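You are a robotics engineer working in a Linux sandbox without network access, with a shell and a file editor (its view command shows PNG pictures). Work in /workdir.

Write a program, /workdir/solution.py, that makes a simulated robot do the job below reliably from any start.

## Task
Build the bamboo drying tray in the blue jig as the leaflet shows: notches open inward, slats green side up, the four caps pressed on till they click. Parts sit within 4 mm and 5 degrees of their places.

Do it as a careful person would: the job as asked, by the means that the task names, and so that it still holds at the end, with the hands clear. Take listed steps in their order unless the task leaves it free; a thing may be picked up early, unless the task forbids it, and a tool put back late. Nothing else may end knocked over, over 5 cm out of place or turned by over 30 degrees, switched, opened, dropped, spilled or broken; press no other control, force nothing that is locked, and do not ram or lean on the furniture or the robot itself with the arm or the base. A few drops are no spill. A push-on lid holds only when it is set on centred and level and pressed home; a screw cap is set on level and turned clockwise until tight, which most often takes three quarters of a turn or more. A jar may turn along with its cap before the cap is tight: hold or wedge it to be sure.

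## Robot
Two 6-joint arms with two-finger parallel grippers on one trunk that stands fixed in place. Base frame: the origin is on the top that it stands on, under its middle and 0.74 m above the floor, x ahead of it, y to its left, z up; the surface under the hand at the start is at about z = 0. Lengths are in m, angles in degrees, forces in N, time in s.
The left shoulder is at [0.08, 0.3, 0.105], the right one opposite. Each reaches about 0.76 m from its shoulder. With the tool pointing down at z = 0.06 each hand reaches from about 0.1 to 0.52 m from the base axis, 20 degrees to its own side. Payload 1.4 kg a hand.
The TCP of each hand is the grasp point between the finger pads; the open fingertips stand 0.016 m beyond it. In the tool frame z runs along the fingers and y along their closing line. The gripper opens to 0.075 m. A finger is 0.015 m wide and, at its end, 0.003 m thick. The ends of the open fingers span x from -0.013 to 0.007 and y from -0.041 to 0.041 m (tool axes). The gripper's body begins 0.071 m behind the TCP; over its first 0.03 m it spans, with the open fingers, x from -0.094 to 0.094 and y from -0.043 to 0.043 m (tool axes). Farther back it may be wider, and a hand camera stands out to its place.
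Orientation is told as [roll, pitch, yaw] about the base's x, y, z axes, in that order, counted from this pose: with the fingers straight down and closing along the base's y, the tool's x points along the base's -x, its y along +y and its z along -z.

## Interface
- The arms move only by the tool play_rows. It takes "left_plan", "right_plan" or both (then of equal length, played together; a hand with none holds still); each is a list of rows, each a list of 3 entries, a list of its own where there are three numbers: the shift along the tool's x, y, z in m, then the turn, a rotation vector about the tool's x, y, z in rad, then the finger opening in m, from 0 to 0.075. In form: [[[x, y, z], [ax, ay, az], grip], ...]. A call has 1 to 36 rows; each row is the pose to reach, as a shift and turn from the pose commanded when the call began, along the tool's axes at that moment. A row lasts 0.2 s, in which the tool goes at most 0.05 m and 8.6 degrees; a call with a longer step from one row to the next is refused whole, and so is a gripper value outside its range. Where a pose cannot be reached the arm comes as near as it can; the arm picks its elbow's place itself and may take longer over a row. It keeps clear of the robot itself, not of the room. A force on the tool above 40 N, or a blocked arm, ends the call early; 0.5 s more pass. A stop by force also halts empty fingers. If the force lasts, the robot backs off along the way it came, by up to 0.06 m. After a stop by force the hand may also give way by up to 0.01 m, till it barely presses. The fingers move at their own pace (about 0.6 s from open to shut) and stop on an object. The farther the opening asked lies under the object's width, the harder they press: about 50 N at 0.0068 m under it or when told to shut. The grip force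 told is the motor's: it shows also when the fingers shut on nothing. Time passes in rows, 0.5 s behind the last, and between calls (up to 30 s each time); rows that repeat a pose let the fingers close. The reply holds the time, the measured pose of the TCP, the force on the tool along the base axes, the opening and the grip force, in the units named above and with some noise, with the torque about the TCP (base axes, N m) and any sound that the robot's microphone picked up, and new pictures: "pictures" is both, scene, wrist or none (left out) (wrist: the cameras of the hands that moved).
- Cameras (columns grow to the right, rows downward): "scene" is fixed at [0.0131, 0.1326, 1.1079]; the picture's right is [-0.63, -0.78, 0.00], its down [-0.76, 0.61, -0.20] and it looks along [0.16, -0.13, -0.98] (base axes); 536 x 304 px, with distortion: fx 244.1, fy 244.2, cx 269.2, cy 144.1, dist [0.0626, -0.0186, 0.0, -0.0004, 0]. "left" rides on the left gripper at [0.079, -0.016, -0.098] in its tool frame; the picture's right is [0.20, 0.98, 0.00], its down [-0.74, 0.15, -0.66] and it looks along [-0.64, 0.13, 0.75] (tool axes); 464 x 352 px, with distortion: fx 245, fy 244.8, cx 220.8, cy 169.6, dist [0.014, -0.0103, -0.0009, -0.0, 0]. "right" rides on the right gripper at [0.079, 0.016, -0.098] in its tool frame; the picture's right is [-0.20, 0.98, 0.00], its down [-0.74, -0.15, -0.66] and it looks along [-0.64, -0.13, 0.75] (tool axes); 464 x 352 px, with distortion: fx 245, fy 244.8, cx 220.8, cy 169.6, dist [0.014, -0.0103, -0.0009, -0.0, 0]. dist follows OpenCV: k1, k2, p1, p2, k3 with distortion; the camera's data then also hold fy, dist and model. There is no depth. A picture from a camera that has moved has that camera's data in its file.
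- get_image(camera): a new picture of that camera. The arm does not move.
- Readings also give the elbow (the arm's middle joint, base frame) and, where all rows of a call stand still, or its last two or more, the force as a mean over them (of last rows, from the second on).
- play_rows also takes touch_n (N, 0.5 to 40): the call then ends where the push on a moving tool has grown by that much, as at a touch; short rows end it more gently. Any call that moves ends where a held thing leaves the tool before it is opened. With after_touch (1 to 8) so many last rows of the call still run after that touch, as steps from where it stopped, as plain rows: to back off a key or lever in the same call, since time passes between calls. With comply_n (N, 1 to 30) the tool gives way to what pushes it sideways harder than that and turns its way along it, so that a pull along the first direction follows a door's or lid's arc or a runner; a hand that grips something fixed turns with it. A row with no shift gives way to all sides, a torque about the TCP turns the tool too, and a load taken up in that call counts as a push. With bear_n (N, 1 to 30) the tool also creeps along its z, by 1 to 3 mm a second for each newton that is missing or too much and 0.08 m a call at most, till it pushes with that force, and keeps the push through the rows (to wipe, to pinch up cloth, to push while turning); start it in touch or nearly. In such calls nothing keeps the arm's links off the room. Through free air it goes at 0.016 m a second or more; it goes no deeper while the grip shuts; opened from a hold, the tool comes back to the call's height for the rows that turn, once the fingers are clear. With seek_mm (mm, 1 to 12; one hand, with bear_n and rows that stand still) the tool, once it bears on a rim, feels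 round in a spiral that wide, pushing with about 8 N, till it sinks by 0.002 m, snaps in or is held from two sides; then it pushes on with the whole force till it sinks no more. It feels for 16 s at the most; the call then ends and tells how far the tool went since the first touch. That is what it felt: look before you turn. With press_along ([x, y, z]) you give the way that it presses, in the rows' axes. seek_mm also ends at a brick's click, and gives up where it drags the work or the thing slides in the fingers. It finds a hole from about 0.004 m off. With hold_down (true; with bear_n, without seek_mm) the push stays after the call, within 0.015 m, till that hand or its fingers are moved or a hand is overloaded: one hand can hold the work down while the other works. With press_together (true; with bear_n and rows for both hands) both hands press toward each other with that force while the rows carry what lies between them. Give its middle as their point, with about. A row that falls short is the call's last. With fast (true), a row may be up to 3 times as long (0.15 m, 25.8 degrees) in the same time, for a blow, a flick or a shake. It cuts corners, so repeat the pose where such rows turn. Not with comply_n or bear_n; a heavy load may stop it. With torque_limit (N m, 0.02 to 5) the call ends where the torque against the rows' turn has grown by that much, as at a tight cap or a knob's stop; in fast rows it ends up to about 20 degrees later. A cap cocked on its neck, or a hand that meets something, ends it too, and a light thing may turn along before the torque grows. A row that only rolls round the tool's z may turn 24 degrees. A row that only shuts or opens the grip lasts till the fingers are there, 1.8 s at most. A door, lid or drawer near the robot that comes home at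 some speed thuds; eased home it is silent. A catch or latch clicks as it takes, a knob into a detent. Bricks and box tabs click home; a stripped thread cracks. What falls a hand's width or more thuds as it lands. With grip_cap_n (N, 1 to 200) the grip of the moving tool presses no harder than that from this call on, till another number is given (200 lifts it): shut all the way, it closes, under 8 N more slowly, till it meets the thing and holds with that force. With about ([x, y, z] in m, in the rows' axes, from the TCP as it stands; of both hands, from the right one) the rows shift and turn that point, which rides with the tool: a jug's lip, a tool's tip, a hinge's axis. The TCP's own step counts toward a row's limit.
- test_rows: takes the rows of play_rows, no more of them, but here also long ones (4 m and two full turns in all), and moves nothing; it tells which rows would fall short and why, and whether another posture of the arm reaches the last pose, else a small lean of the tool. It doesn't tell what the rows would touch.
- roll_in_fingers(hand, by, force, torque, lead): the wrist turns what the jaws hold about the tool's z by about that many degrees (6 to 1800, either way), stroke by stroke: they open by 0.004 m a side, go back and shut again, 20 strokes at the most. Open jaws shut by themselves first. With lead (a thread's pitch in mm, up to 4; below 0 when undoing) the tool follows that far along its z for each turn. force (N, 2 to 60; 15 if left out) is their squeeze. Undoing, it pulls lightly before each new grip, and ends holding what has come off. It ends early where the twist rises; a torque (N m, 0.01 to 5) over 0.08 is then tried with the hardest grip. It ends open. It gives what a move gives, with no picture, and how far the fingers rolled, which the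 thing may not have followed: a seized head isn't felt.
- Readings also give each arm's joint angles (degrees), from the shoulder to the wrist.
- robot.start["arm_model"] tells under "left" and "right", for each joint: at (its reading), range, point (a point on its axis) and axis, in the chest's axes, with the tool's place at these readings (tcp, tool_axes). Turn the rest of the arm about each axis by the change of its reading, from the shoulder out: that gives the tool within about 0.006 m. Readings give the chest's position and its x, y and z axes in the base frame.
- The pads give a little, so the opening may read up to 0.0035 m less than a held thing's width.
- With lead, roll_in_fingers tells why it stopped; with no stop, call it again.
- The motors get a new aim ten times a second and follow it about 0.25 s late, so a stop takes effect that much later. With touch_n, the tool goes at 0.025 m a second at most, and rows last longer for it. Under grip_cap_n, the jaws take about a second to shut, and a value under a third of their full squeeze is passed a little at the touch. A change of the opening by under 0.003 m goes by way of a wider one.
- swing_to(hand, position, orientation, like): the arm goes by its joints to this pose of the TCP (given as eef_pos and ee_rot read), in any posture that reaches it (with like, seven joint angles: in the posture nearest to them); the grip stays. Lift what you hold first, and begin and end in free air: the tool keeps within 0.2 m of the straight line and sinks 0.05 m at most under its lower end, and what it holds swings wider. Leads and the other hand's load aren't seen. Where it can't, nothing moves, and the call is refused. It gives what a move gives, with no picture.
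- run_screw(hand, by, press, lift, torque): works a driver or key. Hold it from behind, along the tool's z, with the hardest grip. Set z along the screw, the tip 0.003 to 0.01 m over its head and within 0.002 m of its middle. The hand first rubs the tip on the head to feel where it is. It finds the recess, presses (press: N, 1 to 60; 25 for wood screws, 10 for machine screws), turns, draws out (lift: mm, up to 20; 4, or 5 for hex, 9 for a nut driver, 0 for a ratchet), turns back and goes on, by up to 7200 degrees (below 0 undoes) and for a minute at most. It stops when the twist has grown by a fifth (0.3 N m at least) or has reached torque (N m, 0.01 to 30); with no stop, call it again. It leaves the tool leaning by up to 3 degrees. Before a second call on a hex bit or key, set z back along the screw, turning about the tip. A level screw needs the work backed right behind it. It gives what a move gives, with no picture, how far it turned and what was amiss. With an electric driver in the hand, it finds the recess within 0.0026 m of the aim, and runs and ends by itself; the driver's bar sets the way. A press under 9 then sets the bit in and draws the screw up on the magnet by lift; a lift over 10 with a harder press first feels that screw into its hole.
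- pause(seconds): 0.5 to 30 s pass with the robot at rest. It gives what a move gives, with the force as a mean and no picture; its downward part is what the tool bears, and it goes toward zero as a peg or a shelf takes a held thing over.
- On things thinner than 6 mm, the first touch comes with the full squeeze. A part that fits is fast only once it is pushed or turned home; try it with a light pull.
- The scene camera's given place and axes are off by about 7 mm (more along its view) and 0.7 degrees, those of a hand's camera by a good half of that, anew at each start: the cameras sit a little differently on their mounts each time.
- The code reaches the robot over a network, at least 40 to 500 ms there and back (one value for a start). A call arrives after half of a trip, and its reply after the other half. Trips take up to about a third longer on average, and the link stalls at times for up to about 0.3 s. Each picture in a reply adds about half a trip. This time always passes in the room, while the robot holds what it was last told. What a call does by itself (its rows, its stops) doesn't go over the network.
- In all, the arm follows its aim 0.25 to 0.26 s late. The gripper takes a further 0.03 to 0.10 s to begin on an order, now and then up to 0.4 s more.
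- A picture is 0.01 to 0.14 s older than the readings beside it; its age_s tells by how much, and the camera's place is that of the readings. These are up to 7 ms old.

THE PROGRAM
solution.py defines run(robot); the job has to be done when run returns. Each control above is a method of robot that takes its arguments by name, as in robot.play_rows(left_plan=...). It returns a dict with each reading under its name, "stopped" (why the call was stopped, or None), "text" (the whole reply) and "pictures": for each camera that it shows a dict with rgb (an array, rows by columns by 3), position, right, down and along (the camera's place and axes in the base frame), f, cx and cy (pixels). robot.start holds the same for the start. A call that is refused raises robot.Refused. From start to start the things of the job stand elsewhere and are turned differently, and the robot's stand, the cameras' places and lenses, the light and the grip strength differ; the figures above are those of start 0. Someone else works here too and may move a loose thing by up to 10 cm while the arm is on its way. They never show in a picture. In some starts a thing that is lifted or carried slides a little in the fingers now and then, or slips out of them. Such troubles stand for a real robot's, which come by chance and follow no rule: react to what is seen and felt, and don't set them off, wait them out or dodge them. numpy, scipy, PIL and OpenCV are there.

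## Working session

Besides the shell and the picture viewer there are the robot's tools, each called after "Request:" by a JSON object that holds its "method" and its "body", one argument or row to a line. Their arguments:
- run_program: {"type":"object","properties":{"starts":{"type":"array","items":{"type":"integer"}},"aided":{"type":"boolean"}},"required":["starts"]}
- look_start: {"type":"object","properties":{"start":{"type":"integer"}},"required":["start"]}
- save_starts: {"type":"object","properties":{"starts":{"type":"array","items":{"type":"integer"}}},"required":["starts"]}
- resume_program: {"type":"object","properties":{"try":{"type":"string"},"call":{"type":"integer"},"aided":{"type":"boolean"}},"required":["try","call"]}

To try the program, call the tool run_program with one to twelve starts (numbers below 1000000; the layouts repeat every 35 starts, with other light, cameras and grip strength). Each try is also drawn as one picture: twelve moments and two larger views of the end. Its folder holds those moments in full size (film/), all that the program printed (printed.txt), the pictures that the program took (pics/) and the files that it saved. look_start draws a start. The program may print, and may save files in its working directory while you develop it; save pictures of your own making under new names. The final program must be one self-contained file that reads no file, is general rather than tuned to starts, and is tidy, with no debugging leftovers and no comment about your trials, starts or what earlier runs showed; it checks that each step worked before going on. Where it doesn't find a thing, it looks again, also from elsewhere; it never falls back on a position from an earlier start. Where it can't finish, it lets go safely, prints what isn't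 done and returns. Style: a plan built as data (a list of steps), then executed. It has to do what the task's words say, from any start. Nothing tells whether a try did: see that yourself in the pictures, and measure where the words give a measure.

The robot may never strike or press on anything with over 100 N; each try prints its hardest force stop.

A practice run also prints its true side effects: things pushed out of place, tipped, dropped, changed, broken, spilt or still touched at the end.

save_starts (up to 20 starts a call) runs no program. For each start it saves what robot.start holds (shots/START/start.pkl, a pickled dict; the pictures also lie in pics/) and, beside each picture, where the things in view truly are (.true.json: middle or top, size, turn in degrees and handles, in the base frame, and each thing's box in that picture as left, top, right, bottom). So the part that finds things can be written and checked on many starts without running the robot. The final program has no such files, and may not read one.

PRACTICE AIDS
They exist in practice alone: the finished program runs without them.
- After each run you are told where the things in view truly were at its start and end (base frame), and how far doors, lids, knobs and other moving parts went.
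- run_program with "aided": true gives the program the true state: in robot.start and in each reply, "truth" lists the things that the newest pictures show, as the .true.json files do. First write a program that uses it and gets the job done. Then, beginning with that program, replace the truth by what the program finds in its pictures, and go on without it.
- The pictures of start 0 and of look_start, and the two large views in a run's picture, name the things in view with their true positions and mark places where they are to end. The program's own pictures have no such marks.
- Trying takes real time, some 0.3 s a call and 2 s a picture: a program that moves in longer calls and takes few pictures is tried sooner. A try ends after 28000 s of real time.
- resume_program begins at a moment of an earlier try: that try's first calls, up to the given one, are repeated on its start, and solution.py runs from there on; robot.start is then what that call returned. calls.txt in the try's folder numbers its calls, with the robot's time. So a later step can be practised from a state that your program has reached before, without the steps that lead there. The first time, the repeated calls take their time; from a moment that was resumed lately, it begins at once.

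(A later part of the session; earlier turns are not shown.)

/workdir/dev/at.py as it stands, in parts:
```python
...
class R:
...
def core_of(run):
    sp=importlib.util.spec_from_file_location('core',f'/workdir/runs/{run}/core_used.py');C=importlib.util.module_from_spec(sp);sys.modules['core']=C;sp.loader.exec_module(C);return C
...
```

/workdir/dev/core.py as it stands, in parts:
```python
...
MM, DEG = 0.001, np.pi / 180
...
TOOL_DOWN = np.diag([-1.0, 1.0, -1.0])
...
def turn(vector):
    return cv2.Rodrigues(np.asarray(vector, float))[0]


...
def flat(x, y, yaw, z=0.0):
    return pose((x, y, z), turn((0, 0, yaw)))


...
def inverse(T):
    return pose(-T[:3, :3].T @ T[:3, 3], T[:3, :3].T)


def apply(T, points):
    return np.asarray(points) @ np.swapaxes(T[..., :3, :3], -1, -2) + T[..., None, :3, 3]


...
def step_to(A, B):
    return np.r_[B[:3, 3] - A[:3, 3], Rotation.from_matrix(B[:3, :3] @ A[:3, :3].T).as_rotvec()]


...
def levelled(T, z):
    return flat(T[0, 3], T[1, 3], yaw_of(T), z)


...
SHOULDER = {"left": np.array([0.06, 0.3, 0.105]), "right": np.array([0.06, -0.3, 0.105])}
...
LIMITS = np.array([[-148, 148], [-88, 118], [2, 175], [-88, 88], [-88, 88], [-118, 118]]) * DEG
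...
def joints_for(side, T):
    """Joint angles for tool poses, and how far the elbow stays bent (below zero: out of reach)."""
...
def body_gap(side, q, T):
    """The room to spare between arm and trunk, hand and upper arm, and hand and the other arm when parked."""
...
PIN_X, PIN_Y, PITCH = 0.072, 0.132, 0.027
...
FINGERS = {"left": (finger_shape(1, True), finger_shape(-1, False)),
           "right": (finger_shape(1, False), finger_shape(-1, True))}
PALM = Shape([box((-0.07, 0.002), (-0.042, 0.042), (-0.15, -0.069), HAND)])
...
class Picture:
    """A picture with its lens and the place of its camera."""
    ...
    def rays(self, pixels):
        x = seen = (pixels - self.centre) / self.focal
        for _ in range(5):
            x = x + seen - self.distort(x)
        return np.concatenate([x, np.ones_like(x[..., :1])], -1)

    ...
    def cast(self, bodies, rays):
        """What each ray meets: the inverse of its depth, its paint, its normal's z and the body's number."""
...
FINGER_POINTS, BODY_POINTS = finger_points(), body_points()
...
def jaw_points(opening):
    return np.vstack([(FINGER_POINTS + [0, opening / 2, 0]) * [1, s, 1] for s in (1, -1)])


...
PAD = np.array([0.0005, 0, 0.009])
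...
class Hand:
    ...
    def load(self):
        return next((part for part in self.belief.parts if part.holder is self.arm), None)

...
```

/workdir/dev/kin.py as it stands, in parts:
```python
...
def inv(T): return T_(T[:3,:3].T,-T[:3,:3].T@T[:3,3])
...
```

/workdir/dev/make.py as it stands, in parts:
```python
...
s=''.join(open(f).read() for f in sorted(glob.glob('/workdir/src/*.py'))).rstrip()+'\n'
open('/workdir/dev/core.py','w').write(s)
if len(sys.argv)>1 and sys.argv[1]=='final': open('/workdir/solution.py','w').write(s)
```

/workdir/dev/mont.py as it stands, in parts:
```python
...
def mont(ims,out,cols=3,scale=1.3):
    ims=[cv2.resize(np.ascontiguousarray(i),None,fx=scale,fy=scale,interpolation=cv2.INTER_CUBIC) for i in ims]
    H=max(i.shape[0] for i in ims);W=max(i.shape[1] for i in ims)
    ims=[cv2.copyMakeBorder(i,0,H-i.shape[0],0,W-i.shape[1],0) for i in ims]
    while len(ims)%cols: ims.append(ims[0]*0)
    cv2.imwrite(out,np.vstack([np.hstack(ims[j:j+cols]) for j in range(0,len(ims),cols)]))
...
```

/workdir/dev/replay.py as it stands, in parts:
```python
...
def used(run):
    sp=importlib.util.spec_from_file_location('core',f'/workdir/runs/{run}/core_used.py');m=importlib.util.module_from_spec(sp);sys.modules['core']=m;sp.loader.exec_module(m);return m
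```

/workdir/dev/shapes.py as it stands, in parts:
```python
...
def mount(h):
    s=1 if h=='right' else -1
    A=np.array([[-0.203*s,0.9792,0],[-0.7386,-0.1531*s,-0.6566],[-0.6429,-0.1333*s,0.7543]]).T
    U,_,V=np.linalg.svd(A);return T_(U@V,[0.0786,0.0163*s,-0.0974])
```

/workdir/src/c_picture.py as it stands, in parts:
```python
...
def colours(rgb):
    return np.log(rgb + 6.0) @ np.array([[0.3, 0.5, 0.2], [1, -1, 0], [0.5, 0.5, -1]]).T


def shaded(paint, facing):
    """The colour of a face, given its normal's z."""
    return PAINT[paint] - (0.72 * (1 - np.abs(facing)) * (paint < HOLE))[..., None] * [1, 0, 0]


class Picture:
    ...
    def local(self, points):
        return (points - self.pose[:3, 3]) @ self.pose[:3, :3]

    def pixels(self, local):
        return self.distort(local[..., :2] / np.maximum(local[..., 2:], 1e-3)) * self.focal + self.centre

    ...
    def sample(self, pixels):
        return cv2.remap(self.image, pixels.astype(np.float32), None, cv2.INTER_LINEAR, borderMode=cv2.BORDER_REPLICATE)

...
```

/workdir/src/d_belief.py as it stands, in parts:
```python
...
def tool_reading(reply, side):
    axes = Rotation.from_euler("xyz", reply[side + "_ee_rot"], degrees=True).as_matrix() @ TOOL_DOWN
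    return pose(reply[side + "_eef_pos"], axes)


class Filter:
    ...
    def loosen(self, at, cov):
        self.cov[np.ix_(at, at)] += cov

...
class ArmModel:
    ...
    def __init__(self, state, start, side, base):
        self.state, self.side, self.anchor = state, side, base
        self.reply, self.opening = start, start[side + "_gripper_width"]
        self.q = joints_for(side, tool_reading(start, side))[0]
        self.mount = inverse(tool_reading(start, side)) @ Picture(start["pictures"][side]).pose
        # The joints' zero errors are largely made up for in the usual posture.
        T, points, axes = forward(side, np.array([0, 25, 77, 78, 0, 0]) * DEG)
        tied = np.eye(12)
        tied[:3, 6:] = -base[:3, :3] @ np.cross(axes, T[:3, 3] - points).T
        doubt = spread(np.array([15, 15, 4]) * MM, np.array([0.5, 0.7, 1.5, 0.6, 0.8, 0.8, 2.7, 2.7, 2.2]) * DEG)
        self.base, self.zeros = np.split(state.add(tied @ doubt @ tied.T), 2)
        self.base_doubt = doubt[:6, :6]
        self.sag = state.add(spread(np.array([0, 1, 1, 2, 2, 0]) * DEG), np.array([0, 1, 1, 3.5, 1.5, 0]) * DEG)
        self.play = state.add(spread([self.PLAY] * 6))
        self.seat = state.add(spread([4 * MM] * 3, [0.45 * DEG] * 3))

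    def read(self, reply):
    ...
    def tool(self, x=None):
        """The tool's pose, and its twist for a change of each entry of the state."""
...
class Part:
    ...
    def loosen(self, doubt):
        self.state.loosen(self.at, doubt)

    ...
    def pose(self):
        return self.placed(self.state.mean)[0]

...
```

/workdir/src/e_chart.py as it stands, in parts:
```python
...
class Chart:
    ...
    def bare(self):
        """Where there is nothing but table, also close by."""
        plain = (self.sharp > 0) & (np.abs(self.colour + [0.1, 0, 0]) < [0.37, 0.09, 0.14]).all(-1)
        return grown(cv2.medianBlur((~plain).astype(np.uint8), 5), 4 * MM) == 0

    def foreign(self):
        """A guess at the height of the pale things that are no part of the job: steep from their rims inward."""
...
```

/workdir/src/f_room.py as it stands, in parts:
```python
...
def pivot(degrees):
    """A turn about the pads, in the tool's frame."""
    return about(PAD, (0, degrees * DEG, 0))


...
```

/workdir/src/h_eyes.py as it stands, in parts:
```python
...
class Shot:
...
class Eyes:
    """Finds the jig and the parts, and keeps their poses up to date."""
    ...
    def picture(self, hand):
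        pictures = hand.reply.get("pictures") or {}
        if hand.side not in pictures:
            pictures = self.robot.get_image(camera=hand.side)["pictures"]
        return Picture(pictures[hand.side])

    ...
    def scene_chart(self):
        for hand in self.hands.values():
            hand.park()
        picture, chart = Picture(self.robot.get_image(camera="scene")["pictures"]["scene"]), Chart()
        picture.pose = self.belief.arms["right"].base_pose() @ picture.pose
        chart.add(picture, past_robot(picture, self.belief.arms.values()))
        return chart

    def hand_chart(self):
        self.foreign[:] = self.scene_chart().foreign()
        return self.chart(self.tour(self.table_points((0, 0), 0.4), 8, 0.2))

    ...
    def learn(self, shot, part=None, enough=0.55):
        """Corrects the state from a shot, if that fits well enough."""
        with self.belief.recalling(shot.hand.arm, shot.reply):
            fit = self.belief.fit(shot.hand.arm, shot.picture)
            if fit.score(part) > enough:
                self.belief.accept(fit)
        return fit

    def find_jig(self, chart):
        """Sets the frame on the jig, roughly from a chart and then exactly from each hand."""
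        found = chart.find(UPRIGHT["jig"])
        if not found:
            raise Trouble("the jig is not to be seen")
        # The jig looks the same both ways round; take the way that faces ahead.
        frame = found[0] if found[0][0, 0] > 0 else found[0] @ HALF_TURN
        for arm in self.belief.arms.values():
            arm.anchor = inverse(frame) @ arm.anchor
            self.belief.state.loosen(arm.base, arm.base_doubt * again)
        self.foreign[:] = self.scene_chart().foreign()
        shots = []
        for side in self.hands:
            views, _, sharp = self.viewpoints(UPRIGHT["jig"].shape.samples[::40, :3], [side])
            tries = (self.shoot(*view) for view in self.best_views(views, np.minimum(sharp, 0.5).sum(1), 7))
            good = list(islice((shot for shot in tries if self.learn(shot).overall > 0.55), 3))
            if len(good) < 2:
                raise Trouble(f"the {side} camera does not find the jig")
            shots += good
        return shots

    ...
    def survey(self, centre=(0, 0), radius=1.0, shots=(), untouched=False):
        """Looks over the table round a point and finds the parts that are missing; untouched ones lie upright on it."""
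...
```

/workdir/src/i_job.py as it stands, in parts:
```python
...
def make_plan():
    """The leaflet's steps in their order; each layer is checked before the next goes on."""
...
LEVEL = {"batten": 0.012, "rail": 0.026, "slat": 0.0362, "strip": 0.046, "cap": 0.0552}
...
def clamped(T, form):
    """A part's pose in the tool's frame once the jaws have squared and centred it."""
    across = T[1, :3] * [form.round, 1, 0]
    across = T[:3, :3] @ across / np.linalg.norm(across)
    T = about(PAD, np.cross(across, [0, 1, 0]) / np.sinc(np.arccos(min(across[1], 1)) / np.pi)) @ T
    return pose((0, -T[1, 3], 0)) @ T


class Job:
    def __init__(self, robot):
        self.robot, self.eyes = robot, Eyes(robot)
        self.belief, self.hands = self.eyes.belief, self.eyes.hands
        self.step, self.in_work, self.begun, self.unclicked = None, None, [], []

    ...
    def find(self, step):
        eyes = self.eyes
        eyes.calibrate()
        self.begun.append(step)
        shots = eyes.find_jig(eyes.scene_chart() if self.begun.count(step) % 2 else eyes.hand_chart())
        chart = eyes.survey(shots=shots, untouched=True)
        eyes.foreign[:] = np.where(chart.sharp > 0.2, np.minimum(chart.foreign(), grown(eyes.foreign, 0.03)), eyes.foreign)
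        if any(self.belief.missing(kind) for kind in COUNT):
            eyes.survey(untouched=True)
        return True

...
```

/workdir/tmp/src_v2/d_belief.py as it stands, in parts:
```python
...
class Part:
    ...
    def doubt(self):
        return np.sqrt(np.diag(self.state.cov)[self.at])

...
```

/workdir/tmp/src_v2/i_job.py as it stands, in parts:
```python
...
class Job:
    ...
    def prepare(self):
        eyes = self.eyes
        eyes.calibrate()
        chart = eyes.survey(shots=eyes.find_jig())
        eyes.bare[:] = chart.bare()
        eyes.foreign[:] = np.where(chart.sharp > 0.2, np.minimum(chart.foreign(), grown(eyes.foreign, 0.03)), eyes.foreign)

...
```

```bash
cd /workdir && python3 - <<'E'
def sub(fn,old,new,count=1):
    s=open(fn).read();assert old in s,(fn,old);open(fn,'w').write(s.replace(old,new,count))
sub('src/d_belief.py',"        self.base_doubt = doubt[:6, :6]\n","")
h='src/h_eyes.py'
sub(h,"            self.belief.state.loosen(arm.base, arm.base_doubt * again)\n","")
i='src/i_job.py'
sub(i,'''        shots = eyes.find_jig(eyes.scene_chart() if self.begun.count(step) % 2 else eyes.hand_chart())
        chart = eyes.survey(shots=shots, untouched=True)
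''','''        if not self.jig_shots:
            self.jig_shots = eyes.find_jig(eyes.scene_chart() if self.begun.count(step) % 2 else eyes.hand_chart())
        chart = eyes.survey(shots=self.jig_shots, untouched=True)
''')
sub(i,"self.step, self.in_work, self.begun, self.unclicked = None, None, [], []","self.step, self.in_work, self.begun, self.unclicked, self.jig_shots = None, None, [], [], []")
E
cat > dev/harness.py <<'E'
"""dev harness: logs to log.txt, records calls, checkpoints before each step, resumes from them"""
import kin,core,shutil,pickle,glob,time,os,traceback,json
import numpy as np
def save(job,R,fn,core=core):
    ids={id(f):(k,i) for k,fs in core.FORMS.items() for i,f in enumerate(fs)};ids[id(R)]='R'
    shots,job.jig_shots=job.jig_shots,[]
    class P(pickle.Pickler):
        def persistent_id(s,o): return ids.get(id(o))
    P(open(fn,'wb')).dump(job);job.jig_shots=shots
def restore(R,fn,core=core):
    class U(pickle.Unpickler):
        def persistent_load(s,i): return R if i=='R' else core.FORMS[i[0]][i[1]]
    return U(open(fn,'rb')).load()
class Rec(kin.Rec):
    t=0
    def __getattr__(s,name):
        g=kin.Rec.__getattr__(s,name)
        def h(**k):
            r=g(**k);s.t=r.get('time_s',s.t);return r
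        return h
def run(robot):
    cfg=json.load(open('/workdir/dev/cfg.json')) if os.path.exists('/workdir/dev/cfg.json') else {}
    shutil.copy('/workdir/dev/core.py','core_used.py');R=Rec(robot);f=open('log.txt','w');t0=time.time()
    def log(*w): print(f'{R.n:4d} {R.t:6.0f} {time.time()-t0:5.0f}|',*w,file=f,flush=True)
    def both(*w): log('PRINT',*w);print(*w)
    core.log=log;core.print=both;co=core.Job.carry_out
    def carry_out(job,step):
        k=core.make_plan().index(step)
        if k>=cfg.get('until',99): return False
        save(job,R,f'ckpt_{k:02d}_call{R.n}_t{R.t:.1f}.pkl');log('STEP',k,step);return co(job,step)
    core.Job.carry_out=carry_out
    try:
        job=None
        if R.start['time_s']>0:
            fn=sorted(glob.glob(f"/workdir/runs/*/ckpt_*_t{R.start['time_s']:.1f}.pkl"))[0];b=os.path.basename(fn).split('_')
            R.n=int(b[2][4:]);R.t=R.start['time_s'];job=restore(R,fn);log('resumed',fn)
        if cfg.get('hook'): __import__(cfg['hook']).install(core,R,cfg)
        if job: job.run(core.make_plan()[int(b[1]):])
        else: core.run(R)
    except Exception: log(traceback.format_exc());print(traceback.format_exc()[-600:])
    log('END');print('END calls',R.n,'sim',R.t,'real',round(time.time()-t0),'cpu',round(time.process_time()))
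E
cat > dev/fake.py <<'E'
"""kinematic stand-in with flat rendering: only for catching coding errors. usage: fake.py layout [drop:pick:form | slide:pick | move:pick ...]"""
from replay import *
import time,pickle,copy
import core
from core import *
RGB=np.linalg.inv(np.array([[0.3,0.5,0.2],[1,-1,0],[0.5,0.5,-1]]).T)
def layout(i): return pickle.load(open(f'/workdir/tmp/lay{i}.pkl','rb'))
class Fake:
    class Refused(Exception): pass
    def __init__(s,i,events=()):
        s.start=pickle.load(open(f'../shots/{i}/start.pkl','rb'));s.W,tb,_,_=layout(i);s.n=0;s.np=0;s.t=0;s.events=[e.split(':') for e in events];s.picks=0;s.since=0
        s.things=[[UPRIGHT['jig'],np.eye(4),None]]+[[UPRIGHT[k],T,None] for k,T in tb]
        while sum(t[0].kind=='cap' for t in s.things)<4: s.things.append([UPRIGHT['cap'],flat(-.135,-.05*len(s.things)+.9,0),None])
        s.T={h:tool_reading(s.start,h) for h in SHOULDER};s.w={h:.075 for h in SHOULDER};s.g=dict(s.w)
        s.mount={h:inverse(s.T[h])@Picture(s.start['pictures'][h]).pose for h in SHOULDER};s.rng=np.random.default_rng(0);s.rays={}
        s.start=dict(s.start);s.start['pictures']=dict(s.start['pictures'],**{h:s.render(h) for h in SHOULDER})
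    def world(s,t): return s.W@s.T[t[2]]@t[1] if t[2] else t[1]
    def render(s,h):
        s.np+=1;d=dict(s.start['pictures'][h]);C=s.T[h]@s.mount[h];d.update(position=C[:3,3],right=C[:3,0],down=C[:3,1],along=C[:3,2])
        p=Picture(d);p.pose=s.W@C;w,H=p.size
        if h not in s.rays: s.rays[h]=p.rays(np.mgrid[0:H,0:w][::-1].reshape(2,-1).T*1.)
        bodies=[(t[0].shape,s.world(t)) for t in s.things]
        for o in {h}|{t[2] for t in s.things if t[2]}: tool=s.W@s.T[o];bodies+=[*zip(FINGERS[o],[tool@pose((0,k*s.w[o]/2,0)) for k in(1,-1)]),(PALM,tool)]
        near,paint,facing,_=p.cast(bodies,s.rays[h]);c=shaded(paint,facing)
        d['rgb']=(cv2.GaussianBlur((np.exp(c@RGB)-6).reshape(H,w,3),(0,0),.7)+s.rng.normal(0,1.5,(H,w,3))).clip(0,255).astype(np.uint8);return d
    def get_image(s,camera): return {'pictures':{camera:s.start['pictures']['scene'] if camera=='scene' else s.render(camera)}}
    def swing_to(s,hand,**k): return s.play_rows(**{hand+'_plan':[[[0,0,0],[0,0,0],s.g[hand]]]})
    def rest(s,t):
        U=s.world(t)@t[0].upright;t[2]=None
        if t[0].kind=='cap':
            z=U[:3,2];f=FORMS['cap'][0 if z[2]>.7 else 2 if z[2]<-.7 else 1];T=flat(*apply(U,[[0,0,.009]])[0,:2],np.arctan2(z[1],z[0]),U[2,3] if z[2]>.99 else 0)
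        else: f,T=max(((f,U@w@inverse(f.upright)) for f in FORMS[t[0].kind] for w in UPRIGHT[t[0].kind].likes),key=lambda a:a[1][2,2])
        z=T[2,3];lv=np.array([0,.012]+[LEVEL[f.kind]]);t[:2]=f,levelled(T,lv[np.abs(lv-z).argmin()])
    def play_rows(s,pictures=None,left_plan=None,right_plan=None,**k):
        s.n+=1;h='left' if left_plan else 'right';rows=left_plan or right_plan;assert len(rows)<=36;T0=last=s.T[h];heard=stopped=None;s.t+=.2*len(rows)+.8
        held=[t for t in s.things if t[2]==h]
        for sh,ro,g in rows:
            T=T0@pose(sh,turn(ro));d=step_to(last,T);assert np.linalg.norm(d[:3])<.05 and np.linalg.norm(d[3:])<8.6*DEG and 0<=g<=.075,d;last=T
            q,bent=joints_for(h,T)
            if bent<0 or (q<LIMITS[:,0]-DEG).any() or (q>LIMITS[:,1]+DEG).any(): print('!! out of reach',np.degrees(q))
            if body_gap(h,q,T)<-.005: print('!! body',body_gap(h,q,T))
            o='left' if h=='right' else 'right';pts=lambda T,w:apply(T,np.vstack([jaw_points(w),BODY_POINTS]))
            if np.linalg.norm(T[:3,3]-s.T[o][:3,3])<.35:
                dist=cKDTree(pts(s.T[o],s.w[o])).query(pts(T,s.w[h]))[0].min()
                if dist<.012: print('!! hands',round(dist,3))
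        s.T[h]=T;tool=s.W@T;s.g[h]=g
        if held and g>s.w[h]: s.rest(held[0]);held=[]
        if 'bear_n' in k and np.abs(np.abs(tool[:2,3])-[PIN_X,PIN_Y]).max()<.02 and (not held or ['mute',str(s.picks)] not in s.events): heard='snap'
        if not held and g<s.w[h]:
            for t in s.things[1:]:
                for f,way in ([(UPRIGHT[t[0].kind],t[0].upright)] if t[2] else [(t[0],np.eye(4))]):
                    M=s.world(t)@way;p=apply(inverse(M)@tool,[PAD+[0,0,.004]])[0];L,Wd,H=f.size
                    if abs(p[0])<L/2 and abs(p[1])<s.w[h]/2 and 0<p[2]<H+.001 and g<Wd<s.w[h]: t[:]=f,clamped(inverse(tool)@M,f),h;held=[t];s.picks+=1;s.since=s.n
        for e in list(s.events):
            if int(e[1])==s.picks and s.n==s.since+1 and held and e[0] in('drop','slide'):
                s.events.remove(e);t=held[0];print('!! EVENT',e,t[0].kind)
                if e[0]=='drop': t[:]=FORMS[t[0].kind][int(e[2])],levelled(s.world(t),0)@flat(.005,.004,.1),None;held=[];stopped='left the tool'
                else: t[1]=pose((0,0,.004))@pivot(10)@t[1]
        s.w[h]=held[0][0].width-.001 if held else g
        r={'stopped':stopped,'text':'','heard':heard,'pictures':{h:s.render(h)} if pictures and not stopped else {}}
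        for h in SHOULDER: r.update({h+'_eef_pos':s.T[h][:3,3],h+'_ee_rot':Rotation.from_matrix(s.T[h][:3,:3]@TOOL_DOWN).as_euler('xyz',degrees=True),h+'_gripper_width':s.w[h],h+'_wrist_force':[0,0,0],h+'_joint angles':[0]*7})
        return r
if __name__=='__main__':
    f=Fake(int(sys.argv[1]),sys.argv[2:]);t=time.time();core.log=lambda *w:print(f.n,f.picks,round(time.time()-t),'|',*w,flush=True);core.run(f);print('calls',f.n,'pics',f.np,'simtime',f.t,'cpu',time.time()-t)
E
python3 dev/make.py; cd dev; (timeout 560 python3 fake.py 4 drop:1:1 slide:5 drop:7:3 > ../tmp/f1.txt 2>&1 &); timeout 560 python3 fake.py 0 > ../tmp/f0.txt 2>&1; tail -5 ../tmp/f0.txt; tail -5 ../tmp/f1.txt
```

```text
338 22 511 |   down 2.5 [[0.0, -0.0, 2.5], [0.0, -0.0, 2.5]]
339 22 511 |    STOP False  
340 22 511 |   bear 7 [ 0.  -0.   2.5] [ -73.  -131.6   77.5] True
342 22 511 |    settle [ 0.  0.  0.  0. -0.  0.] [ 0.  0. -0.]
calls 343 pics 210 simtime 1380.1999999999991 cpu 511.2956283092499
233 16 506 |    in hand [ 0.  0.  0.  0. -0.  0.]
233 16 506 |   laid [[0.0, 0.0, -2.5], [0.0, 0.0, -2.4]]
235 16 508 |    settle [ 0.  0. -0.  0.  0. -0.] [-0.  0. -0.]
235 16 508 |    look 0.94 [0.95] 246 shows 0.99
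235 16 509 | fit the slat at x = +0.000, y = -0.054 of the jig: fit right cost 0.0 form 0 tilt 20 at 0.026 opening 0.026 from [0.181 0.037 0.   ]
```

```bash
cd /workdir; grep -v "settle\|in hand\|  miss\|   look" tmp/f1.txt | cut -c1-220 | head -190 | tail -160; grep -c . tmp/f0.txt; grep "While\|Not done\|!!" tmp/f0.txt
```

```text
32 0 98 |   trial slat 0 0.94 [-0.062  0.312  0.   ] 92 9
32 0 98 |   FOUND
32 0 98 |   trial slat 0 0.94 [0.192 0.177 0.   ] 0 8
32 0 98 |   FOUND
32 0 98 |   trial slat 0 0.94 [0.076 0.296 0.   ] 95 7
32 0 98 |   FOUND
32 0 98 |   trial slat 0 0.94 [0.136 0.293 0.   ] 74 6
32 0 98 |   FOUND
32 0 98 |   trial slat 0 0.94 [0.035 0.294 0.   ] 86 5
32 0 98 |   FOUND
32 0 98 |   trial batten 0 0.94 [ 0.199  0.053 -0.   ] 90 2
32 0 98 |   FOUND
32 0 98 |   trial strip 0 0.93 [-0.002 -0.332 -0.   ] 3 2
32 0 98 |   FOUND
32 0 98 |   trial slat 0 0.93 [ 0.202  0.341 -0.   ] 81 4
32 0 98 |   FOUND
32 0 98 |   trial batten 0 0.93 [0.142 0.05  0.   ] 93 1
32 0 98 |   FOUND
32 0 98 |   trial strip 0 0.93 [ 0.031 -0.284  0.   ] 1 1
32 0 98 |   FOUND
32 0 98 |   trial slat 0 0.92 [-0.014  0.289 -0.   ] 89 3
32 0 98 |   FOUND
32 0 98 |   trial slat 0 0.92 [0.308 0.355 0.   ] 143 2
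32 0 98 |   FOUND
32 0 98 |   trial rail 0 0.9 [-0.005 -0.235 -0.   ] -2 2
32 0 98 |   FOUND
32 0 98 |   trial rail 0 0.89 [ 0.038 -0.185 -0.   ] -1 1
32 0 98 |   FOUND
32 0 98 |   trial slat 0 0.85 [-0.152  0.125 -0.   ] 97 1
32 0 98 |   FOUND
32 0 98 |   trial rail 0 0.75 [ 0.038 -0.185 -0.   ] 179 0
32 0 98 |   trial rail 0 0.74 [-0.005 -0.235 -0.   ] 178 0
32 0 98 |   trial batten 0 0.59 [-0.025 -0.282 -0.   ] 1 0
32 0 98 |   trial batten 0 0.53 [ 0.051 -0.324 -0.   ] 3 0
32 0 98 |   trial strip 0 0.49 [0.143 0.054 0.   ] 93 0
32 0 98 |   trial strip 0 0.42 [0.204 0.052 0.   ] 90 0
32 0 98 |   trial batten 0 0.39 [ 0.124 -0.279 -0.   ] -179 0
32 0 110 |   trial cap 0 0.91 [ 0.234  0.146 -0.   ] 0 4
32 0 110 |   FOUND
32 0 110 |   trial cap 0 0.9 [ 0.139 -0.109 -0.   ] 0 3
32 0 110 |   FOUND
32 0 110 |   trial cap 0 0.88 [ 0.296  0.156 -0.   ] 0 2
32 0 110 |   FOUND
32 0 110 |   trial cap 0 0.87 [-0.135 -0.05  -0.   ] 0 1
32 0 110 |   FOUND
32 0 110 |   trial cap 0 0.29 [ 0.063 -0.234  0.   ] 0 0
32 0 122 | fit the batten at x = +0.000, y = +0.132 of the jig: fit left cost 0.1 form 0 tilt 20 at 0.038 opening 0.037 from [0.199 0.053 0.   ]
36 0 125 |   at grasp [ 0. -0.  0. -0. -0.  0.]
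37 1 125 |   width 0.023
!! EVENT ['drop', '1', '1'] batten
38 1 125 |    STOP left the tool  
While trying to fit the batten at x = +0.000, y = +0.132 of the jig: the left arm was stopped: left the tool
While trying to fit the batten at x = +0.000, y = +0.132 of the jig: the batten has slipped out of the fingers
47 1 172 |   trial batten 1 0.9 [0.195 0.058 0.   ] 96 1
47 1 172 |   FOUND
47 1 172 |   trial batten 1 0.83 [0.195 0.058 0.   ] -84 0
47 1 172 |   trial batten 1 0.71 [ 0.197  0.04  -0.   ] 96 0
47 1 172 |   trial batten 1 0.71 [ 0.197  0.038 -0.   ] -84 0
47 1 172 |   trial batten 0 0.54 [ 0.202  0.052 -0.   ] 96 0
47 1 172 |   trial batten 0 0.51 [0.2   0.052 0.   ] 96 0
47 1 177 | fit the batten at x = +0.000, y = +0.132 of the jig: hand over right cost 0.3 form 1 tilt 20 at -0.003 opening 0.027 from [0.195 0.058 0.   ]
50 1 182 |   at grasp [-0.1 -0.1 -0.1 -0.   0.   0. ]
51 2 182 |   width 0.013000000000000001
52 2 185 |   meeting 0.33237406559636734 [[0.95, -0.3, -0.04, -0.04], [-0.21, -0.75, 0.63, 0.12], [-0.22, -0.6, -0.77, 0.19], [0.0, 0.0, 0.0, 1.0]] [[0.98, -0.0, -0.17, -0.06], [-0.0, -1.0, 0.0, 0.0], [-0.17, 0.0, -0.98,
58 3 190 |   width 0.023
64 3 198 |   laid [[0.0, 0.1, -2.6], [0.0, -0.0, -2.4]]
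66 3 203 | fit the batten at x = +0.000, y = +0.132 of the jig: fit left cost 0.5 form 0 tilt 20 at 0.038 opening 0.033 from [-0.038  0.062  0.012]
69 3 205 |   at grasp [-0.   0.1 -0.   0.   0.   0. ]
70 4 205 |   width 0.023
74 4 209 |   down -2.5 [[-0.0, 0.0, -2.5], [-0.0, 0.0, -2.5]]
76 4 211 |   result True [[-0.0, 0.0, -0.0], [-0.0, -0.0, -0.0]]
78 4 212 |   result True [[-0.1, 0.0, 0.0], [-0.1, -0.1, 0.0]]
78 4 214 | fit the batten at x = +0.000, y = -0.132 of the jig: fit right cost 0.4 form 0 tilt 10 at -0.036 opening 0.037 from [ 0.142  0.05  -0.   ]
82 4 217 |   at grasp [ 0.  0.  0.  0. -0.  0.]
83 5 217 |   width 0.023
!! EVENT ['slide', '5'] batten
While trying to fit the batten at x = +0.000, y = -0.132 of the jig: the batten does not sit in the fingers as it was taken
87 5 230 |   laid [[-0.0, -0.0, -2.5], [-0.0, -0.0, -2.5]]
89 5 233 | fit the batten at x = +0.000, y = -0.132 of the jig: fit right cost 0.5 form 0 tilt 10 at -0.036 opening 0.037 from [0.177 0.054 0.   ]
92 5 235 |   at grasp [ 0.  0. -0.  0. -0. -0.]
93 6 235 |   width 0.023
97 6 240 |   down -2.5 [[-0.0, 0.0, -2.5], [-0.0, -0.0, -2.5]]
99 6 241 |   result True [[-0.0, 0.0, -0.0], [-0.0, -0.0, 0.0]]
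101 6 242 |   result True [[-0.0, 0.1, 0.0], [-0.0, -0.0, 0.0]]
106 6 248 |   check 0.93 [[-0.1, 0.1, 0.1], [-0.1, -0.1, -0.0]]
106 6 249 |   check 0.91 [[-0.0, 0.1, -0.0], [-0.0, -0.1, -0.0]]
106 6 252 | fit the rail at x = +0.072, y = +0.000 of the jig: fit right cost 2.5 form 0 tilt 20 at -0.005 opening 0.035 from [ 0.038 -0.185 -0.   ]
109 6 256 |   at grasp [ 0.  0.  0.  0. -0. -0.]
110 7 256 |   width 0.020999999999999998
!! EVENT ['drop', '7', '3'] rail
111 7 256 |    STOP left the tool  
While trying to fit the rail at x = +0.072, y = +0.000 of the jig: the right arm was stopped: left the tool
While trying to fit the rail at x = +0.072, y = +0.000 of the jig: the rail has slipped out of the fingers
120 7 350 |   trial rail 3 0.9 [ 0.043 -0.181 -0.   ] 5 1
120 7 351 |   FOUND
120 7 351 |   trial rail 3 0.84 [ 0.043 -0.181 -0.   ] -175 0
120 7 351 |   trial rail 2 0.62 [ 0.044 -0.18   0.   ] -175 0
120 7 351 |   trial rail 2 0.62 [ 0.044 -0.18   0.   ] -175 0
120 7 351 |   trial rail 2 0.6 [ 0.043 -0.181  0.   ] 5 0
120 7 351 |   trial rail 2 0.59 [ 0.043 -0.181  0.   ] 5 0
120 7 351 |   trial rail 0 0.48 [ 0.041 -0.181  0.   ] 5 0
120 7 351 |   trial rail 0 0.48 [ 0.038 -0.181 -0.   ] 5 0
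120 7 351 |   trial rail 0 0.47 [ 0.049 -0.18  -0.   ] -175 0
120 7 351 |   trial rail 1 0.44 [ 0.044 -0.18   0.   ] 5 0
120 7 351 |   trial rail 1 0.43 [ 0.043 -0.182 -0.   ] -175 0
120 7 351 |   trial rail 1 0.43 [ 0.044 -0.182 -0.   ] -175 0
120 7 351 |   trial rail 1 0.42 [ 0.043 -0.18   0.   ] 5 0
120 7 351 |   trial rail 2 0.25 [-0.119 -0.2    0.   ] -174 0
120 7 357 | fit the rail at x = +0.072, y = +0.000 of the jig: hand over right cost 0.6 form 3 tilt 0 at -0.054 opening 0.035 from [ 0.043 -0.181  0.   ]
123 7 360 |   at grasp [ 0.1  0.   0.   0.  -0.   0. ]
124 8 360 |   width 0.020999999999999998
125 8 362 |   meeting 0.035308641975308516 [[0.99, 0.11, -0.08, 0.07], [0.08, -0.0, 1.0, 0.04], [0.11, -0.99, -0.01, 0.18], [0.0, 0.0, 0.0, 1.0]] [[0.94, -0.0, -0.34, 0.02], [-0.0, -1.0, 0.0, -0.0], [-0.34, 0.0, -0.94, 0
132 9 368 |   width 0.020999999999999998
140 9 376 |   laid [[-0.0, -0.0, -2.5], [-0.0, 0.0, -2.5]]
142 9 381 | fit the rail at x = +0.072, y = +0.000 of the jig: fit left cost 1.2 form 0 tilt 20 at 0.075 opening 0.028 from [0.009 0.034 0.012]
145 9 383 |   at grasp [ 0. -0.  0. -0. -0.  0.]
146 10 383 |   width 0.020999999999999998
150 10 389 |   down 32 [[0.0, -0.0, 32.0], [0.0, -0.0, 32.0]]
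151 10 390 |   down 16 [[-0.0, 0.1, 16.0], [-0.0, 0.1, 16.0]]
152 10 391 |   down -2.5 [[-0.0, 0.0, -2.5], [-0.0, 0.0, -2.5]]
154 10 393 |   result True [[0.0, 0.0, -0.0], [0.0, 0.0, 0.0]]
156 10 394 |   result True [[0.0, 0.1, -0.0], [0.1, 0.1, -0.0]]
156 10 399 | fit the rail at x = -0.072, y = +0.000 of the jig: lay right cost 3.5 form 0 tilt 10 at 0.019 opening 0.035 from [-0.005 -0.235 -0.   ]
160 10 405 |   at grasp [ 0. -0.  0. -0. -0.  0.]
161 11 405 |   width 0.020999999999999998
165 11 410 |   laid [[0.0, 0.0, -2.5], [0.0, 0.0, -2.5]]
167 11 413 | fit the rail at x = -0.072, y = +0.000 of the jig: fit right cost 0.4 form 0 tilt 20 at 0.075 opening 0.035 from [ 0.227 -0.085 -0.   ]
171 11 417 |   at grasp [-0. -0.  0. -0.  0. -0.]
172 12 418 |   width 0.020999999999999998
176 12 422 |   down 32 [[-0.0, -0.0, 32.0], [-0.0, -0.0, 32.0]]
177 12 423 |   down 16 [[0.0, 0.0, 16.0], [0.0, 0.0, 16.0]]
178 12 424 |   down -2.5 [[0.0, 0.0, -2.5], [0.0, 0.0, -2.5]]
180 12 425 |   result True [[0.0, 0.1, -0.0], [0.0, 0.1, 0.0]]
182 12 427 |   result True [[-0.1, 0.1, -0.0], [0.1, 0.1, -0.0]]
186 12 433 |   check 0.85 [[0.1, -0.0, 0.2], [-0.2, -0.0, -0.3]]
186 12 435 |   check 0.91 [[0.3, -0.0, -0.0], [0.1, -0.0, -0.0]]
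186 12 443 | fit the slat at x = +0.000, y = -0.108 of the jig: fit right cost 1.7 form 0 tilt 28 at -0.027 opening 0.026 from [0.192 0.177 0.   ]
190 12 445 |   at grasp [-0. -0. -0. -0.  0. -0.]
191 13 445 |   width 0.012
196 13 450 |   down -2 [[0.1, -0.0, -2.0], [0.1, 0.0, -2.0]]
198 13 451 |   result True [[0.0, -0.0, -0.0], [0.0, 0.1, -0.0]]
200 13 453 |   result True [[-0.6, 0.0, 0.0], [-0.6, 0.1, 0.0]]
200 13 464 | fit the slat at x = +0.000, y = -0.081 of the jig: lay left cost 3.1 form 0 tilt 20 at 0.008 opening 0.026 from [ 0.076  0.296 -0.   ]
204 13 467 |   at grasp [-0.  0.  0.  0.  0.  0.]
205 14 467 |   width 0.012
208 14 472 |   laid [[-0.0, 0.0, -2.5], [-0.0, 0.0, -2.5]]
210 14 474 | fit the slat at x = +0.000, y = -0.081 of the jig: fit right cost 1.3 form 0 tilt 20 at -0.026 opening 0.019 from [-0.02   0.017  0.012]
214 14 477 |   at grasp [-0. -0. -0.  0.  0. -0.]
215 15 477 |   width 0.012
220 15 483 |   down -2 [[0.1, -0.0, -2.1], [0.1, 0.0, -2.0]]
222 15 485 |   result True [[0.0, 0.0, -0.0], [0.0, 0.0, -0.0]]
224 15 488 |   result True [[-0.4, 0.1, 0.0], [-0.4, -0.1, 0.0]]
224 15 499 | fit the slat at x = +0.000, y = -0.054 of the jig: lay left cost 3.1 form 0 tilt 20 at -0.008 opening 0.026 from [ 0.136  0.293 -0.   ]
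228 15 501 |   at grasp [-0.  0. -0.  0.  0. -0.]
229 16 501 |   width 0.012
233 16 506 |   laid [[0.0, 0.0, -2.5], [0.0, 0.0, -2.4]]
235 16 509 | fit the slat at x = +0.000, y = -0.054 of the jig: fit right cost 0.0 form 0 tilt 20 at 0.026 opening 0.026 from [0.181 0.037 0.   ]
239 16 514 |   at grasp [ 0.  0. -0.  0. -0. -0.]
240 17 514 |   width 0.012
584
```

```bash
cd /workdir/dev && cat > q8.py <<'E'
"""new identify on the first survey's shots of an old run"""
from at import *
import time,json
run=sys.argv[1];C=core_of(run);C.log=lambda *a:None
got=[]
def ident(self,charts,shots,kinds,hints): got.append(shots);raise End
C.Eyes.identify=ident;r=R(run,0,999);job=C.Job(r)
try: job.prepare()
except End: pass
del sys.modules['core'];import core as N
e=N.Eyes(r);b=job.belief;e.belief.state.mean,e.belief.state.cov=b.state.mean,b.state.cov;e.foreign[:]=job.eyes.foreign
for s in b.arms: a=e.belief.arms[s];a.anchor=b.arms[s].anchor;a.q=b.arms[s].q;a.reply=job.hands[s].reply
shots=[N.Shot(e.hands[s.hand.side],s.reply,N.Picture(s.reply['pictures'][s.hand.side]),s.clear) for s in got[0]]
for n,o in zip(shots,got[0]): n.picture.tint=o.picture.tint
e.tour=lambda *a,**k:shots;out=[]
N.log=lambda *w:out.append(w)
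t=time.time();ch=e.survey(untouched=True);print(run,'cpu',round(time.time()-t),'missing',[p.kind for p in e.belief.stock if p.anchor is None],'bare',e.bare.mean().round(2))
print(' found',[f'{a[1][:2]}{a[3]}' for a,b_ in zip(out,out[1:]+[('',)]) if 'FOUND' in b_[0]])
print(' rest ',[f'{a[1][:2]}{a[3]}' for a,b_ in zip(out,out[1:]+[('',)]) if 'FOUND' not in b_[0] and 'trial' in a[0]])
col=ch.colour+N.PAINT[0];M=np.linalg.inv(np.array([[0.3, 0.5, 0.2], [1, -1, 0], [0.5, 0.5, -1]]))
rgb=(np.exp(col@M.T)-6).clip(0,255).astype(np.uint8);rgb[e.bare==0]//=2
import cv2;cv2.imwrite(f'../tmp/ch_{run}.png',rgb[::-1,::-1,::-1][:400])
E
(python3 q8.py 012_start2; python3 q8.py 012_start7) > ../tmp/o1.txt 2>&1 & python3 q8.py 012_start11; python3 q8.py 012_start20; wait; cat ../tmp/o1.txt; python3 -c "
import cv2,glob;from mont import mont
mont([cv2.imread(f) for f in sorted(glob.glob('../tmp/ch_012*'))],'../tmp/a.png',2,1)"
```

```text
012_start11 cpu 81 missing [] bare 0.39
 found ['sl0.92', 'sl0.91', 'sl0.9', 'ba0.9', 'sl0.88', 'sl0.87', 'sl0.85', 'sl0.85', 'sl0.83', 'ra0.79', 'ba0.77', 'ra0.77', 'sl0.76', 'st0.75', 'st0.74', 'ca0.77', 'ca0.75', 'ca0.75', 'ca0.73']
 rest  ['ra0.67', 'ra0.64', 'ba0.59', 'ba0.54', 'st0.37', 'st0.36']
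012_start20 cpu 83 missing [] bare 0.41
 found ['sl0.92', 'sl0.92', 'sl0.9', 'sl0.9', 'sl0.89', 'sl0.88', 'ba0.87', 'sl0.85', 'ba0.84', 'sl0.83', 'sl0.81', 'st0.81', 'ra0.75', 'st0.71', 'ra0.7', 'ca0.76', 'ca0.75', 'ca0.72', 'ca0.71']
 rest  ['ra0.6', 'ra0.56', 'ba0.56', 'ba0.56', 'st0.55', 'st0.34']
012_start2 cpu 80 missing ['strip'] bare 0.41
 found ['sl0.92', 'sl0.89', 'sl0.89', 'sl0.87', 'sl0.87', 'sl0.86', 'sl0.85', 'ba0.85', 'sl0.83', 'ba0.8', 'sl0.79', 'ra0.64', 'ra0.63', 'st0.47', 'ca0.73', 'ca0.67', 'ca0.49', 'ca0.48']
 rest  ['ra0.56', 'ra0.52', 'st0.37', 'st0.36']
012_start7 cpu 82 missing [] bare 0.45
 found ['sl0.9', 'sl0.89', 'sl0.88', 'ba0.87', 'sl0.85', 'sl0.84', 'sl0.84', 'sl0.84', 'sl0.81', 'ba0.81', 'sl0.77', 'st0.69', 'ra0.62', 'st0.52', 'ra0.5', 'ca0.75', 'ca0.71', 'ca0.7', 'ca0.64']
 rest  ['ra0.54', 'ba0.51', 'ra0.48', 'st0.38', 'st0.34', 'ba0.27']
```

View /workdir/tmp/a.png

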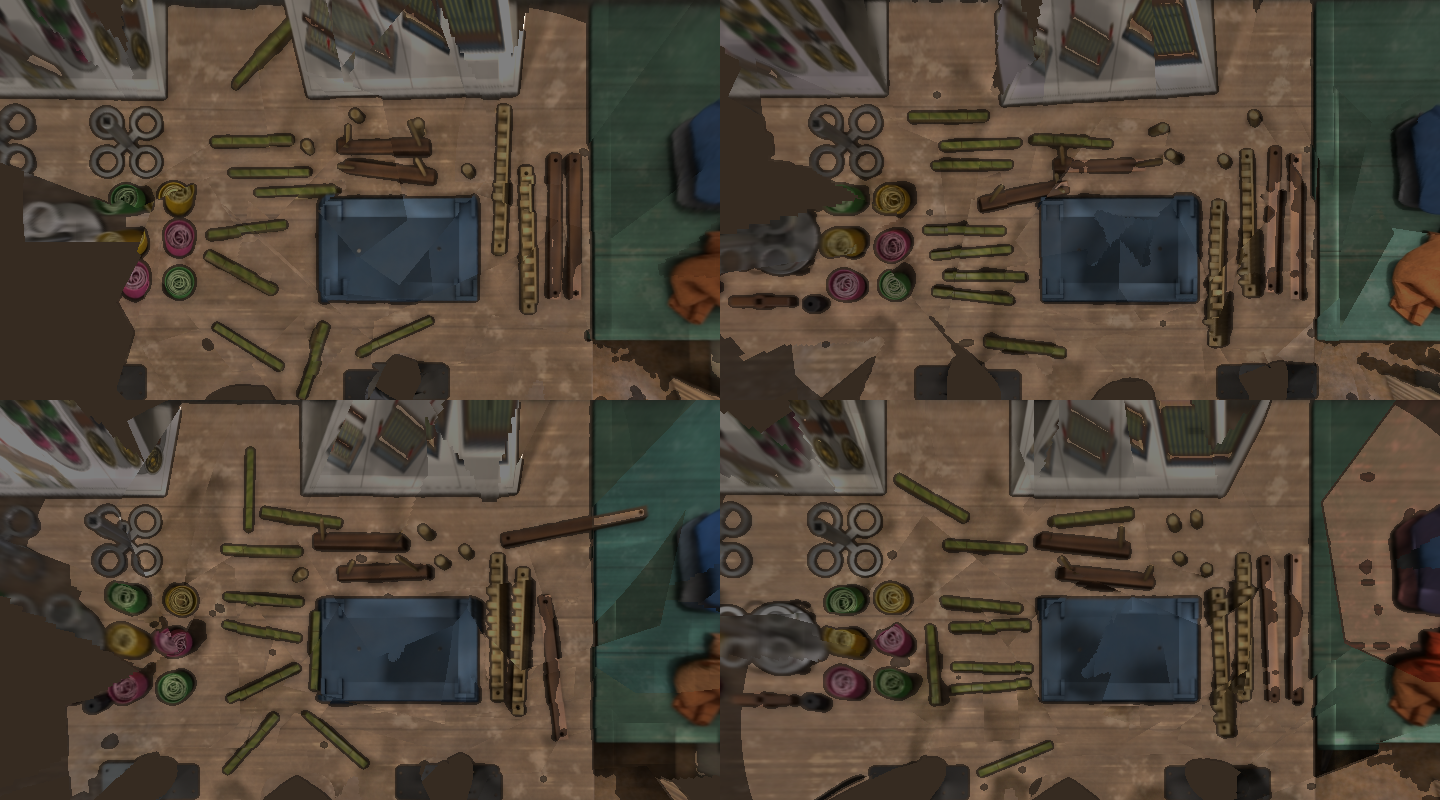

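```bash
cd /workdir/dev && cat >> q8.py <<'E'
rows=[]
for s in shots:
    e.learn(s);p=s.picture
    for n,part in enumerate(e.belief.parts):
        px=p.pixels(p.local(N.apply(part.pose,part.form.shape.inside)));px=px[((px>0)&(px<p.size-1)).all(1)]
        if len(px)<150: continue
        _,paint,facing,who=p.cast(p.bodies,p.rays(px));ok=(who==n)&(facing>.9)&(paint==part.form.paint)
        if ok.sum()<60: continue
        c=np.median(N.colours(p.sample(px[ok][None])[0]),0)-p.tint-N.PAINT[0];ray=part.pose[:3,3]-p.pose[:3,3]
        if np.linalg.norm(ray)<.45: rows.append((part.kind,c,ray/np.linalg.norm(ray),p.tint))
pickle.dump(rows,open(f'../tmp/col_{run}.pkl','wb'))
class P(pickle.Pickler):
    def persistent_id(s,o): return 'R' if o is r else None
del e.tour;P(open(f'../tmp/sn_{run}.pkl','wb')).dump((e,shots))
E
(python3 q8.py 012_start2; python3 q8.py 012_start7) > ../tmp/o1.txt 2>&1 & (python3 q8.py 012_start11; python3 q8.py 012_start20) >../tmp/o2.txt; wait; python3 - <<'E'
import pickle,numpy as np
np.set_printoptions(precision=2,suppress=True,linewidth=200)
for run in ('012_start2','012_start7','012_start11','012_start20'):
    rows=pickle.load(open(f'../tmp/col_{run}.pkl','rb'));print(run,'tints',np.percentile([r[3] for r in rows],[5,50,95],axis=0).T.round(2).tolist())
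    for k in ('strip','batten','cap','rail','slat','jig'):
        c=np.array([r[1] for r in rows if r[0]==k]);c=c[c[:,0].argsort()]
        print(' ',k,len(c),*[c[int(q*(len(c)-1))] for q in (0,.1,.3,.5,.7,.9,1)])
E
```

```text
012_start2 tints [[0.05, 0.16, 0.37], [-0.08, -0.07, -0.03], [-0.04, -0.03, 0.04]]
  strip 2 [0.07 0.15 0.2 ] [0.07 0.15 0.2 ] [0.07 0.15 0.2 ] [0.07 0.15 0.2 ] [0.07 0.15 0.2 ] [0.07 0.15 0.2 ] [0.11 0.06 0.05]
  batten 9 [-0.46  0.14  0.18] [-0.46  0.14  0.18] [-0.02  0.14  0.17] [0.01 0.14 0.18] [0.04 0.14 0.17] [0.07 0.14 0.19] [0.25 0.13 0.18]
  cap 14 [ 0.52 -0.04  0.12] [ 0.53 -0.1   0.07] [ 0.58 -0.06  0.11] [ 0.59 -0.08  0.06] [ 0.64 -0.1   0.03] [ 0.7  -0.1   0.01] [ 0.86 -0.13 -0.06]
  rail 13 [ 0.38 -0.02  0.18] [ 0.39 -0.02  0.14] [ 0.46 -0.03  0.13] [ 0.5  -0.03  0.13] [ 0.51 -0.03  0.13] [ 0.55 -0.07  0.03] [ 0.69 -0.03  0.13]
  slat 29 [-0.07 -0.2   0.41] [ 0.03 -0.19  0.27] [ 0.26 -0.21  0.23] [ 0.35 -0.21  0.36] [ 0.41 -0.2   0.28] [ 0.49 -0.19  0.28] [ 0.58 -0.2   0.32]
  jig 8 [ 0.09 -0.39 -0.56] [ 0.09 -0.39 -0.56] [ 0.21 -0.42 -0.58] [ 0.23 -0.41 -0.58] [ 0.24 -0.41 -0.58] [ 0.42 -0.41 -0.58] [ 0.42 -0.42 -0.59]
012_start7 tints [[-0.11, -0.02, 0.13], [0.0, 0.02, 0.05], [0.02, 0.05, 0.07]]
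  strip 6 [-0.08  0.16  0.19] [-0.08  0.16  0.19] [-0.08  0.15  0.19] [-0.02  0.15  0.18] [0.06 0.1  0.07] [0.08 0.1  0.1 ] [0.17 0.06 0.04]
  batten 11 [-0.06  0.15  0.2 ] [-0.05  0.14  0.18] [-0.04  0.14  0.18] [-0.03  0.13  0.16] [-0.    0.13  0.14] [0.08 0.15 0.18] [0.08 0.11 0.1 ]
  cap 10 [ 0.3  -0.03  0.16] [ 0.3  -0.03  0.16] [ 0.43 -0.04  0.12] [ 0.57 -0.04  0.13] [ 0.64 -0.06  0.1 ] [ 0.69 -0.07  0.1 ] [ 0.7  -0.08  0.09]
  rail 7 [ 0.3  -0.03  0.14] [ 0.3  -0.03  0.14] [ 0.41 -0.03  0.17] [ 0.48 -0.01  0.19] [ 0.49 -0.02  0.17] [ 0.49 -0.02  0.18] [ 0.52 -0.02  0.17]
  slat 30 [-0.2  -0.2   0.38] [-0.15 -0.2   0.31] [ 0.33 -0.21  0.35] [ 0.39 -0.21  0.41] [ 0.43 -0.21  0.4 ] [ 0.47 -0.2   0.21] [ 0.51 -0.21  0.35]
  jig 6 [-0.04 -0.4  -0.56] [-0.04 -0.4  -0.56] [ 0.23 -0.42 -0.6 ] [ 0.23 -0.42 -0.59] [ 0.24 -0.42 -0.59] [ 0.27 -0.41 -0.58] [ 0.32 -0.4  -0.58]
012_start11 tints [[-0.17, 0.02, 0.12], [-0.03, -0.02, -0.0], [-0.03, -0.02, 0.02]]
  strip 6 [-0.12  0.15  0.2 ] [-0.12  0.15  0.2 ] [-0.09  0.09  0.06] [-0.06  0.11  0.11] [-0.04  0.14  0.17] [0.03 0.15 0.18] [0.16 0.15 0.2 ]
  batten 9 [-0.35  0.14  0.2 ] [-0.35  0.14  0.2 ] [-0.23  0.13  0.15] [-0.11  0.13  0.18] [-0.1   0.14  0.18] [-0.09  0.13  0.18] [-0.08  0.13  0.14]
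  cap 14 [ 0.42 -0.02  0.2 ] [ 0.48 -0.02  0.21] [ 0.59 -0.05  0.1 ] [ 0.62 -0.03  0.12] [ 0.69 -0.05  0.11] [ 0.71 -0.03  0.12] [ 0.79 -0.05  0.1 ]
  rail 5 [ 0.34 -0.    0.19] [ 0.34 -0.    0.19] [ 0.46 -0.01  0.2 ] [ 0.48 -0.02  0.17] [ 0.48 -0.02  0.17] [ 0.54 -0.03  0.15] [ 0.59 -0.03  0.16]
  slat 44 [ 0.11 -0.21  0.42] [ 0.3  -0.21  0.42] [ 0.36 -0.2   0.35] [ 0.41 -0.2   0.34] [ 0.46 -0.21  0.38] [ 0.51 -0.2   0.35] [ 0.6  -0.2   0.13]
  jig 7 [ 0.2  -0.43 -0.6 ] [ 0.2  -0.43 -0.6 ] [ 0.21 -0.42 -0.59] [ 0.23 -0.42 -0.59] [ 0.24 -0.42 -0.59] [ 0.27 -0.4  -0.57] [ 0.28 -0.41 -0.58]
012_start20 tints [[-0.07, 0.03, 0.24], [-0.06, -0.04, -0.03], [-0.06, -0.05, -0.03]]
  strip 6 [-0.26  0.13  0.15] [-0.26  0.13  0.15] [-0.23  0.14  0.19] [-0.15  0.14  0.16] [0.01 0.03 0.08] [0.07 0.1  0.1 ] [0.08 0.1  0.09]
  batten 9 [-0.26  0.12  0.13] [-0.26  0.12  0.13] [-0.08  0.14  0.17] [-0.03  0.15  0.17] [-0.03  0.15  0.17] [0.   0.15 0.2 ] [0.02 0.14 0.17]
  cap 9 [ 0.17 -0.    0.21] [ 0.17 -0.    0.21] [ 0.69 -0.04  0.13] [ 0.71 -0.05  0.12] [ 0.71 -0.04  0.12] [ 0.73 -0.05  0.1 ] [ 0.73 -0.05  0.11]
  rail 10 [ 0.29 -0.02  0.14] [ 0.29 -0.02  0.14] [ 0.37 -0.01  0.19] [ 0.41 -0.02  0.18] [ 0.44 -0.02  0.16] [ 0.51 -0.02  0.18] [ 0.51 -0.03  0.15]
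  slat 31 [-0.19 -0.2   0.41] [ 0.19 -0.2   0.33] [ 0.35 -0.21  0.38] [ 0.38 -0.21  0.41] [ 0.41 -0.21  0.25] [ 0.47 -0.2   0.4 ] [ 0.53 -0.21  0.33]
  jig 8 [ 0.18 -0.42 -0.59] [ 0.18 -0.42 -0.59] [ 0.21 -0.41 -0.58] [ 0.21 -0.42 -0.58] [ 0.23 -0.41 -0.57] [ 0.24 -0.42 -0.59] [ 0.29 -0.42 -0.58]
```

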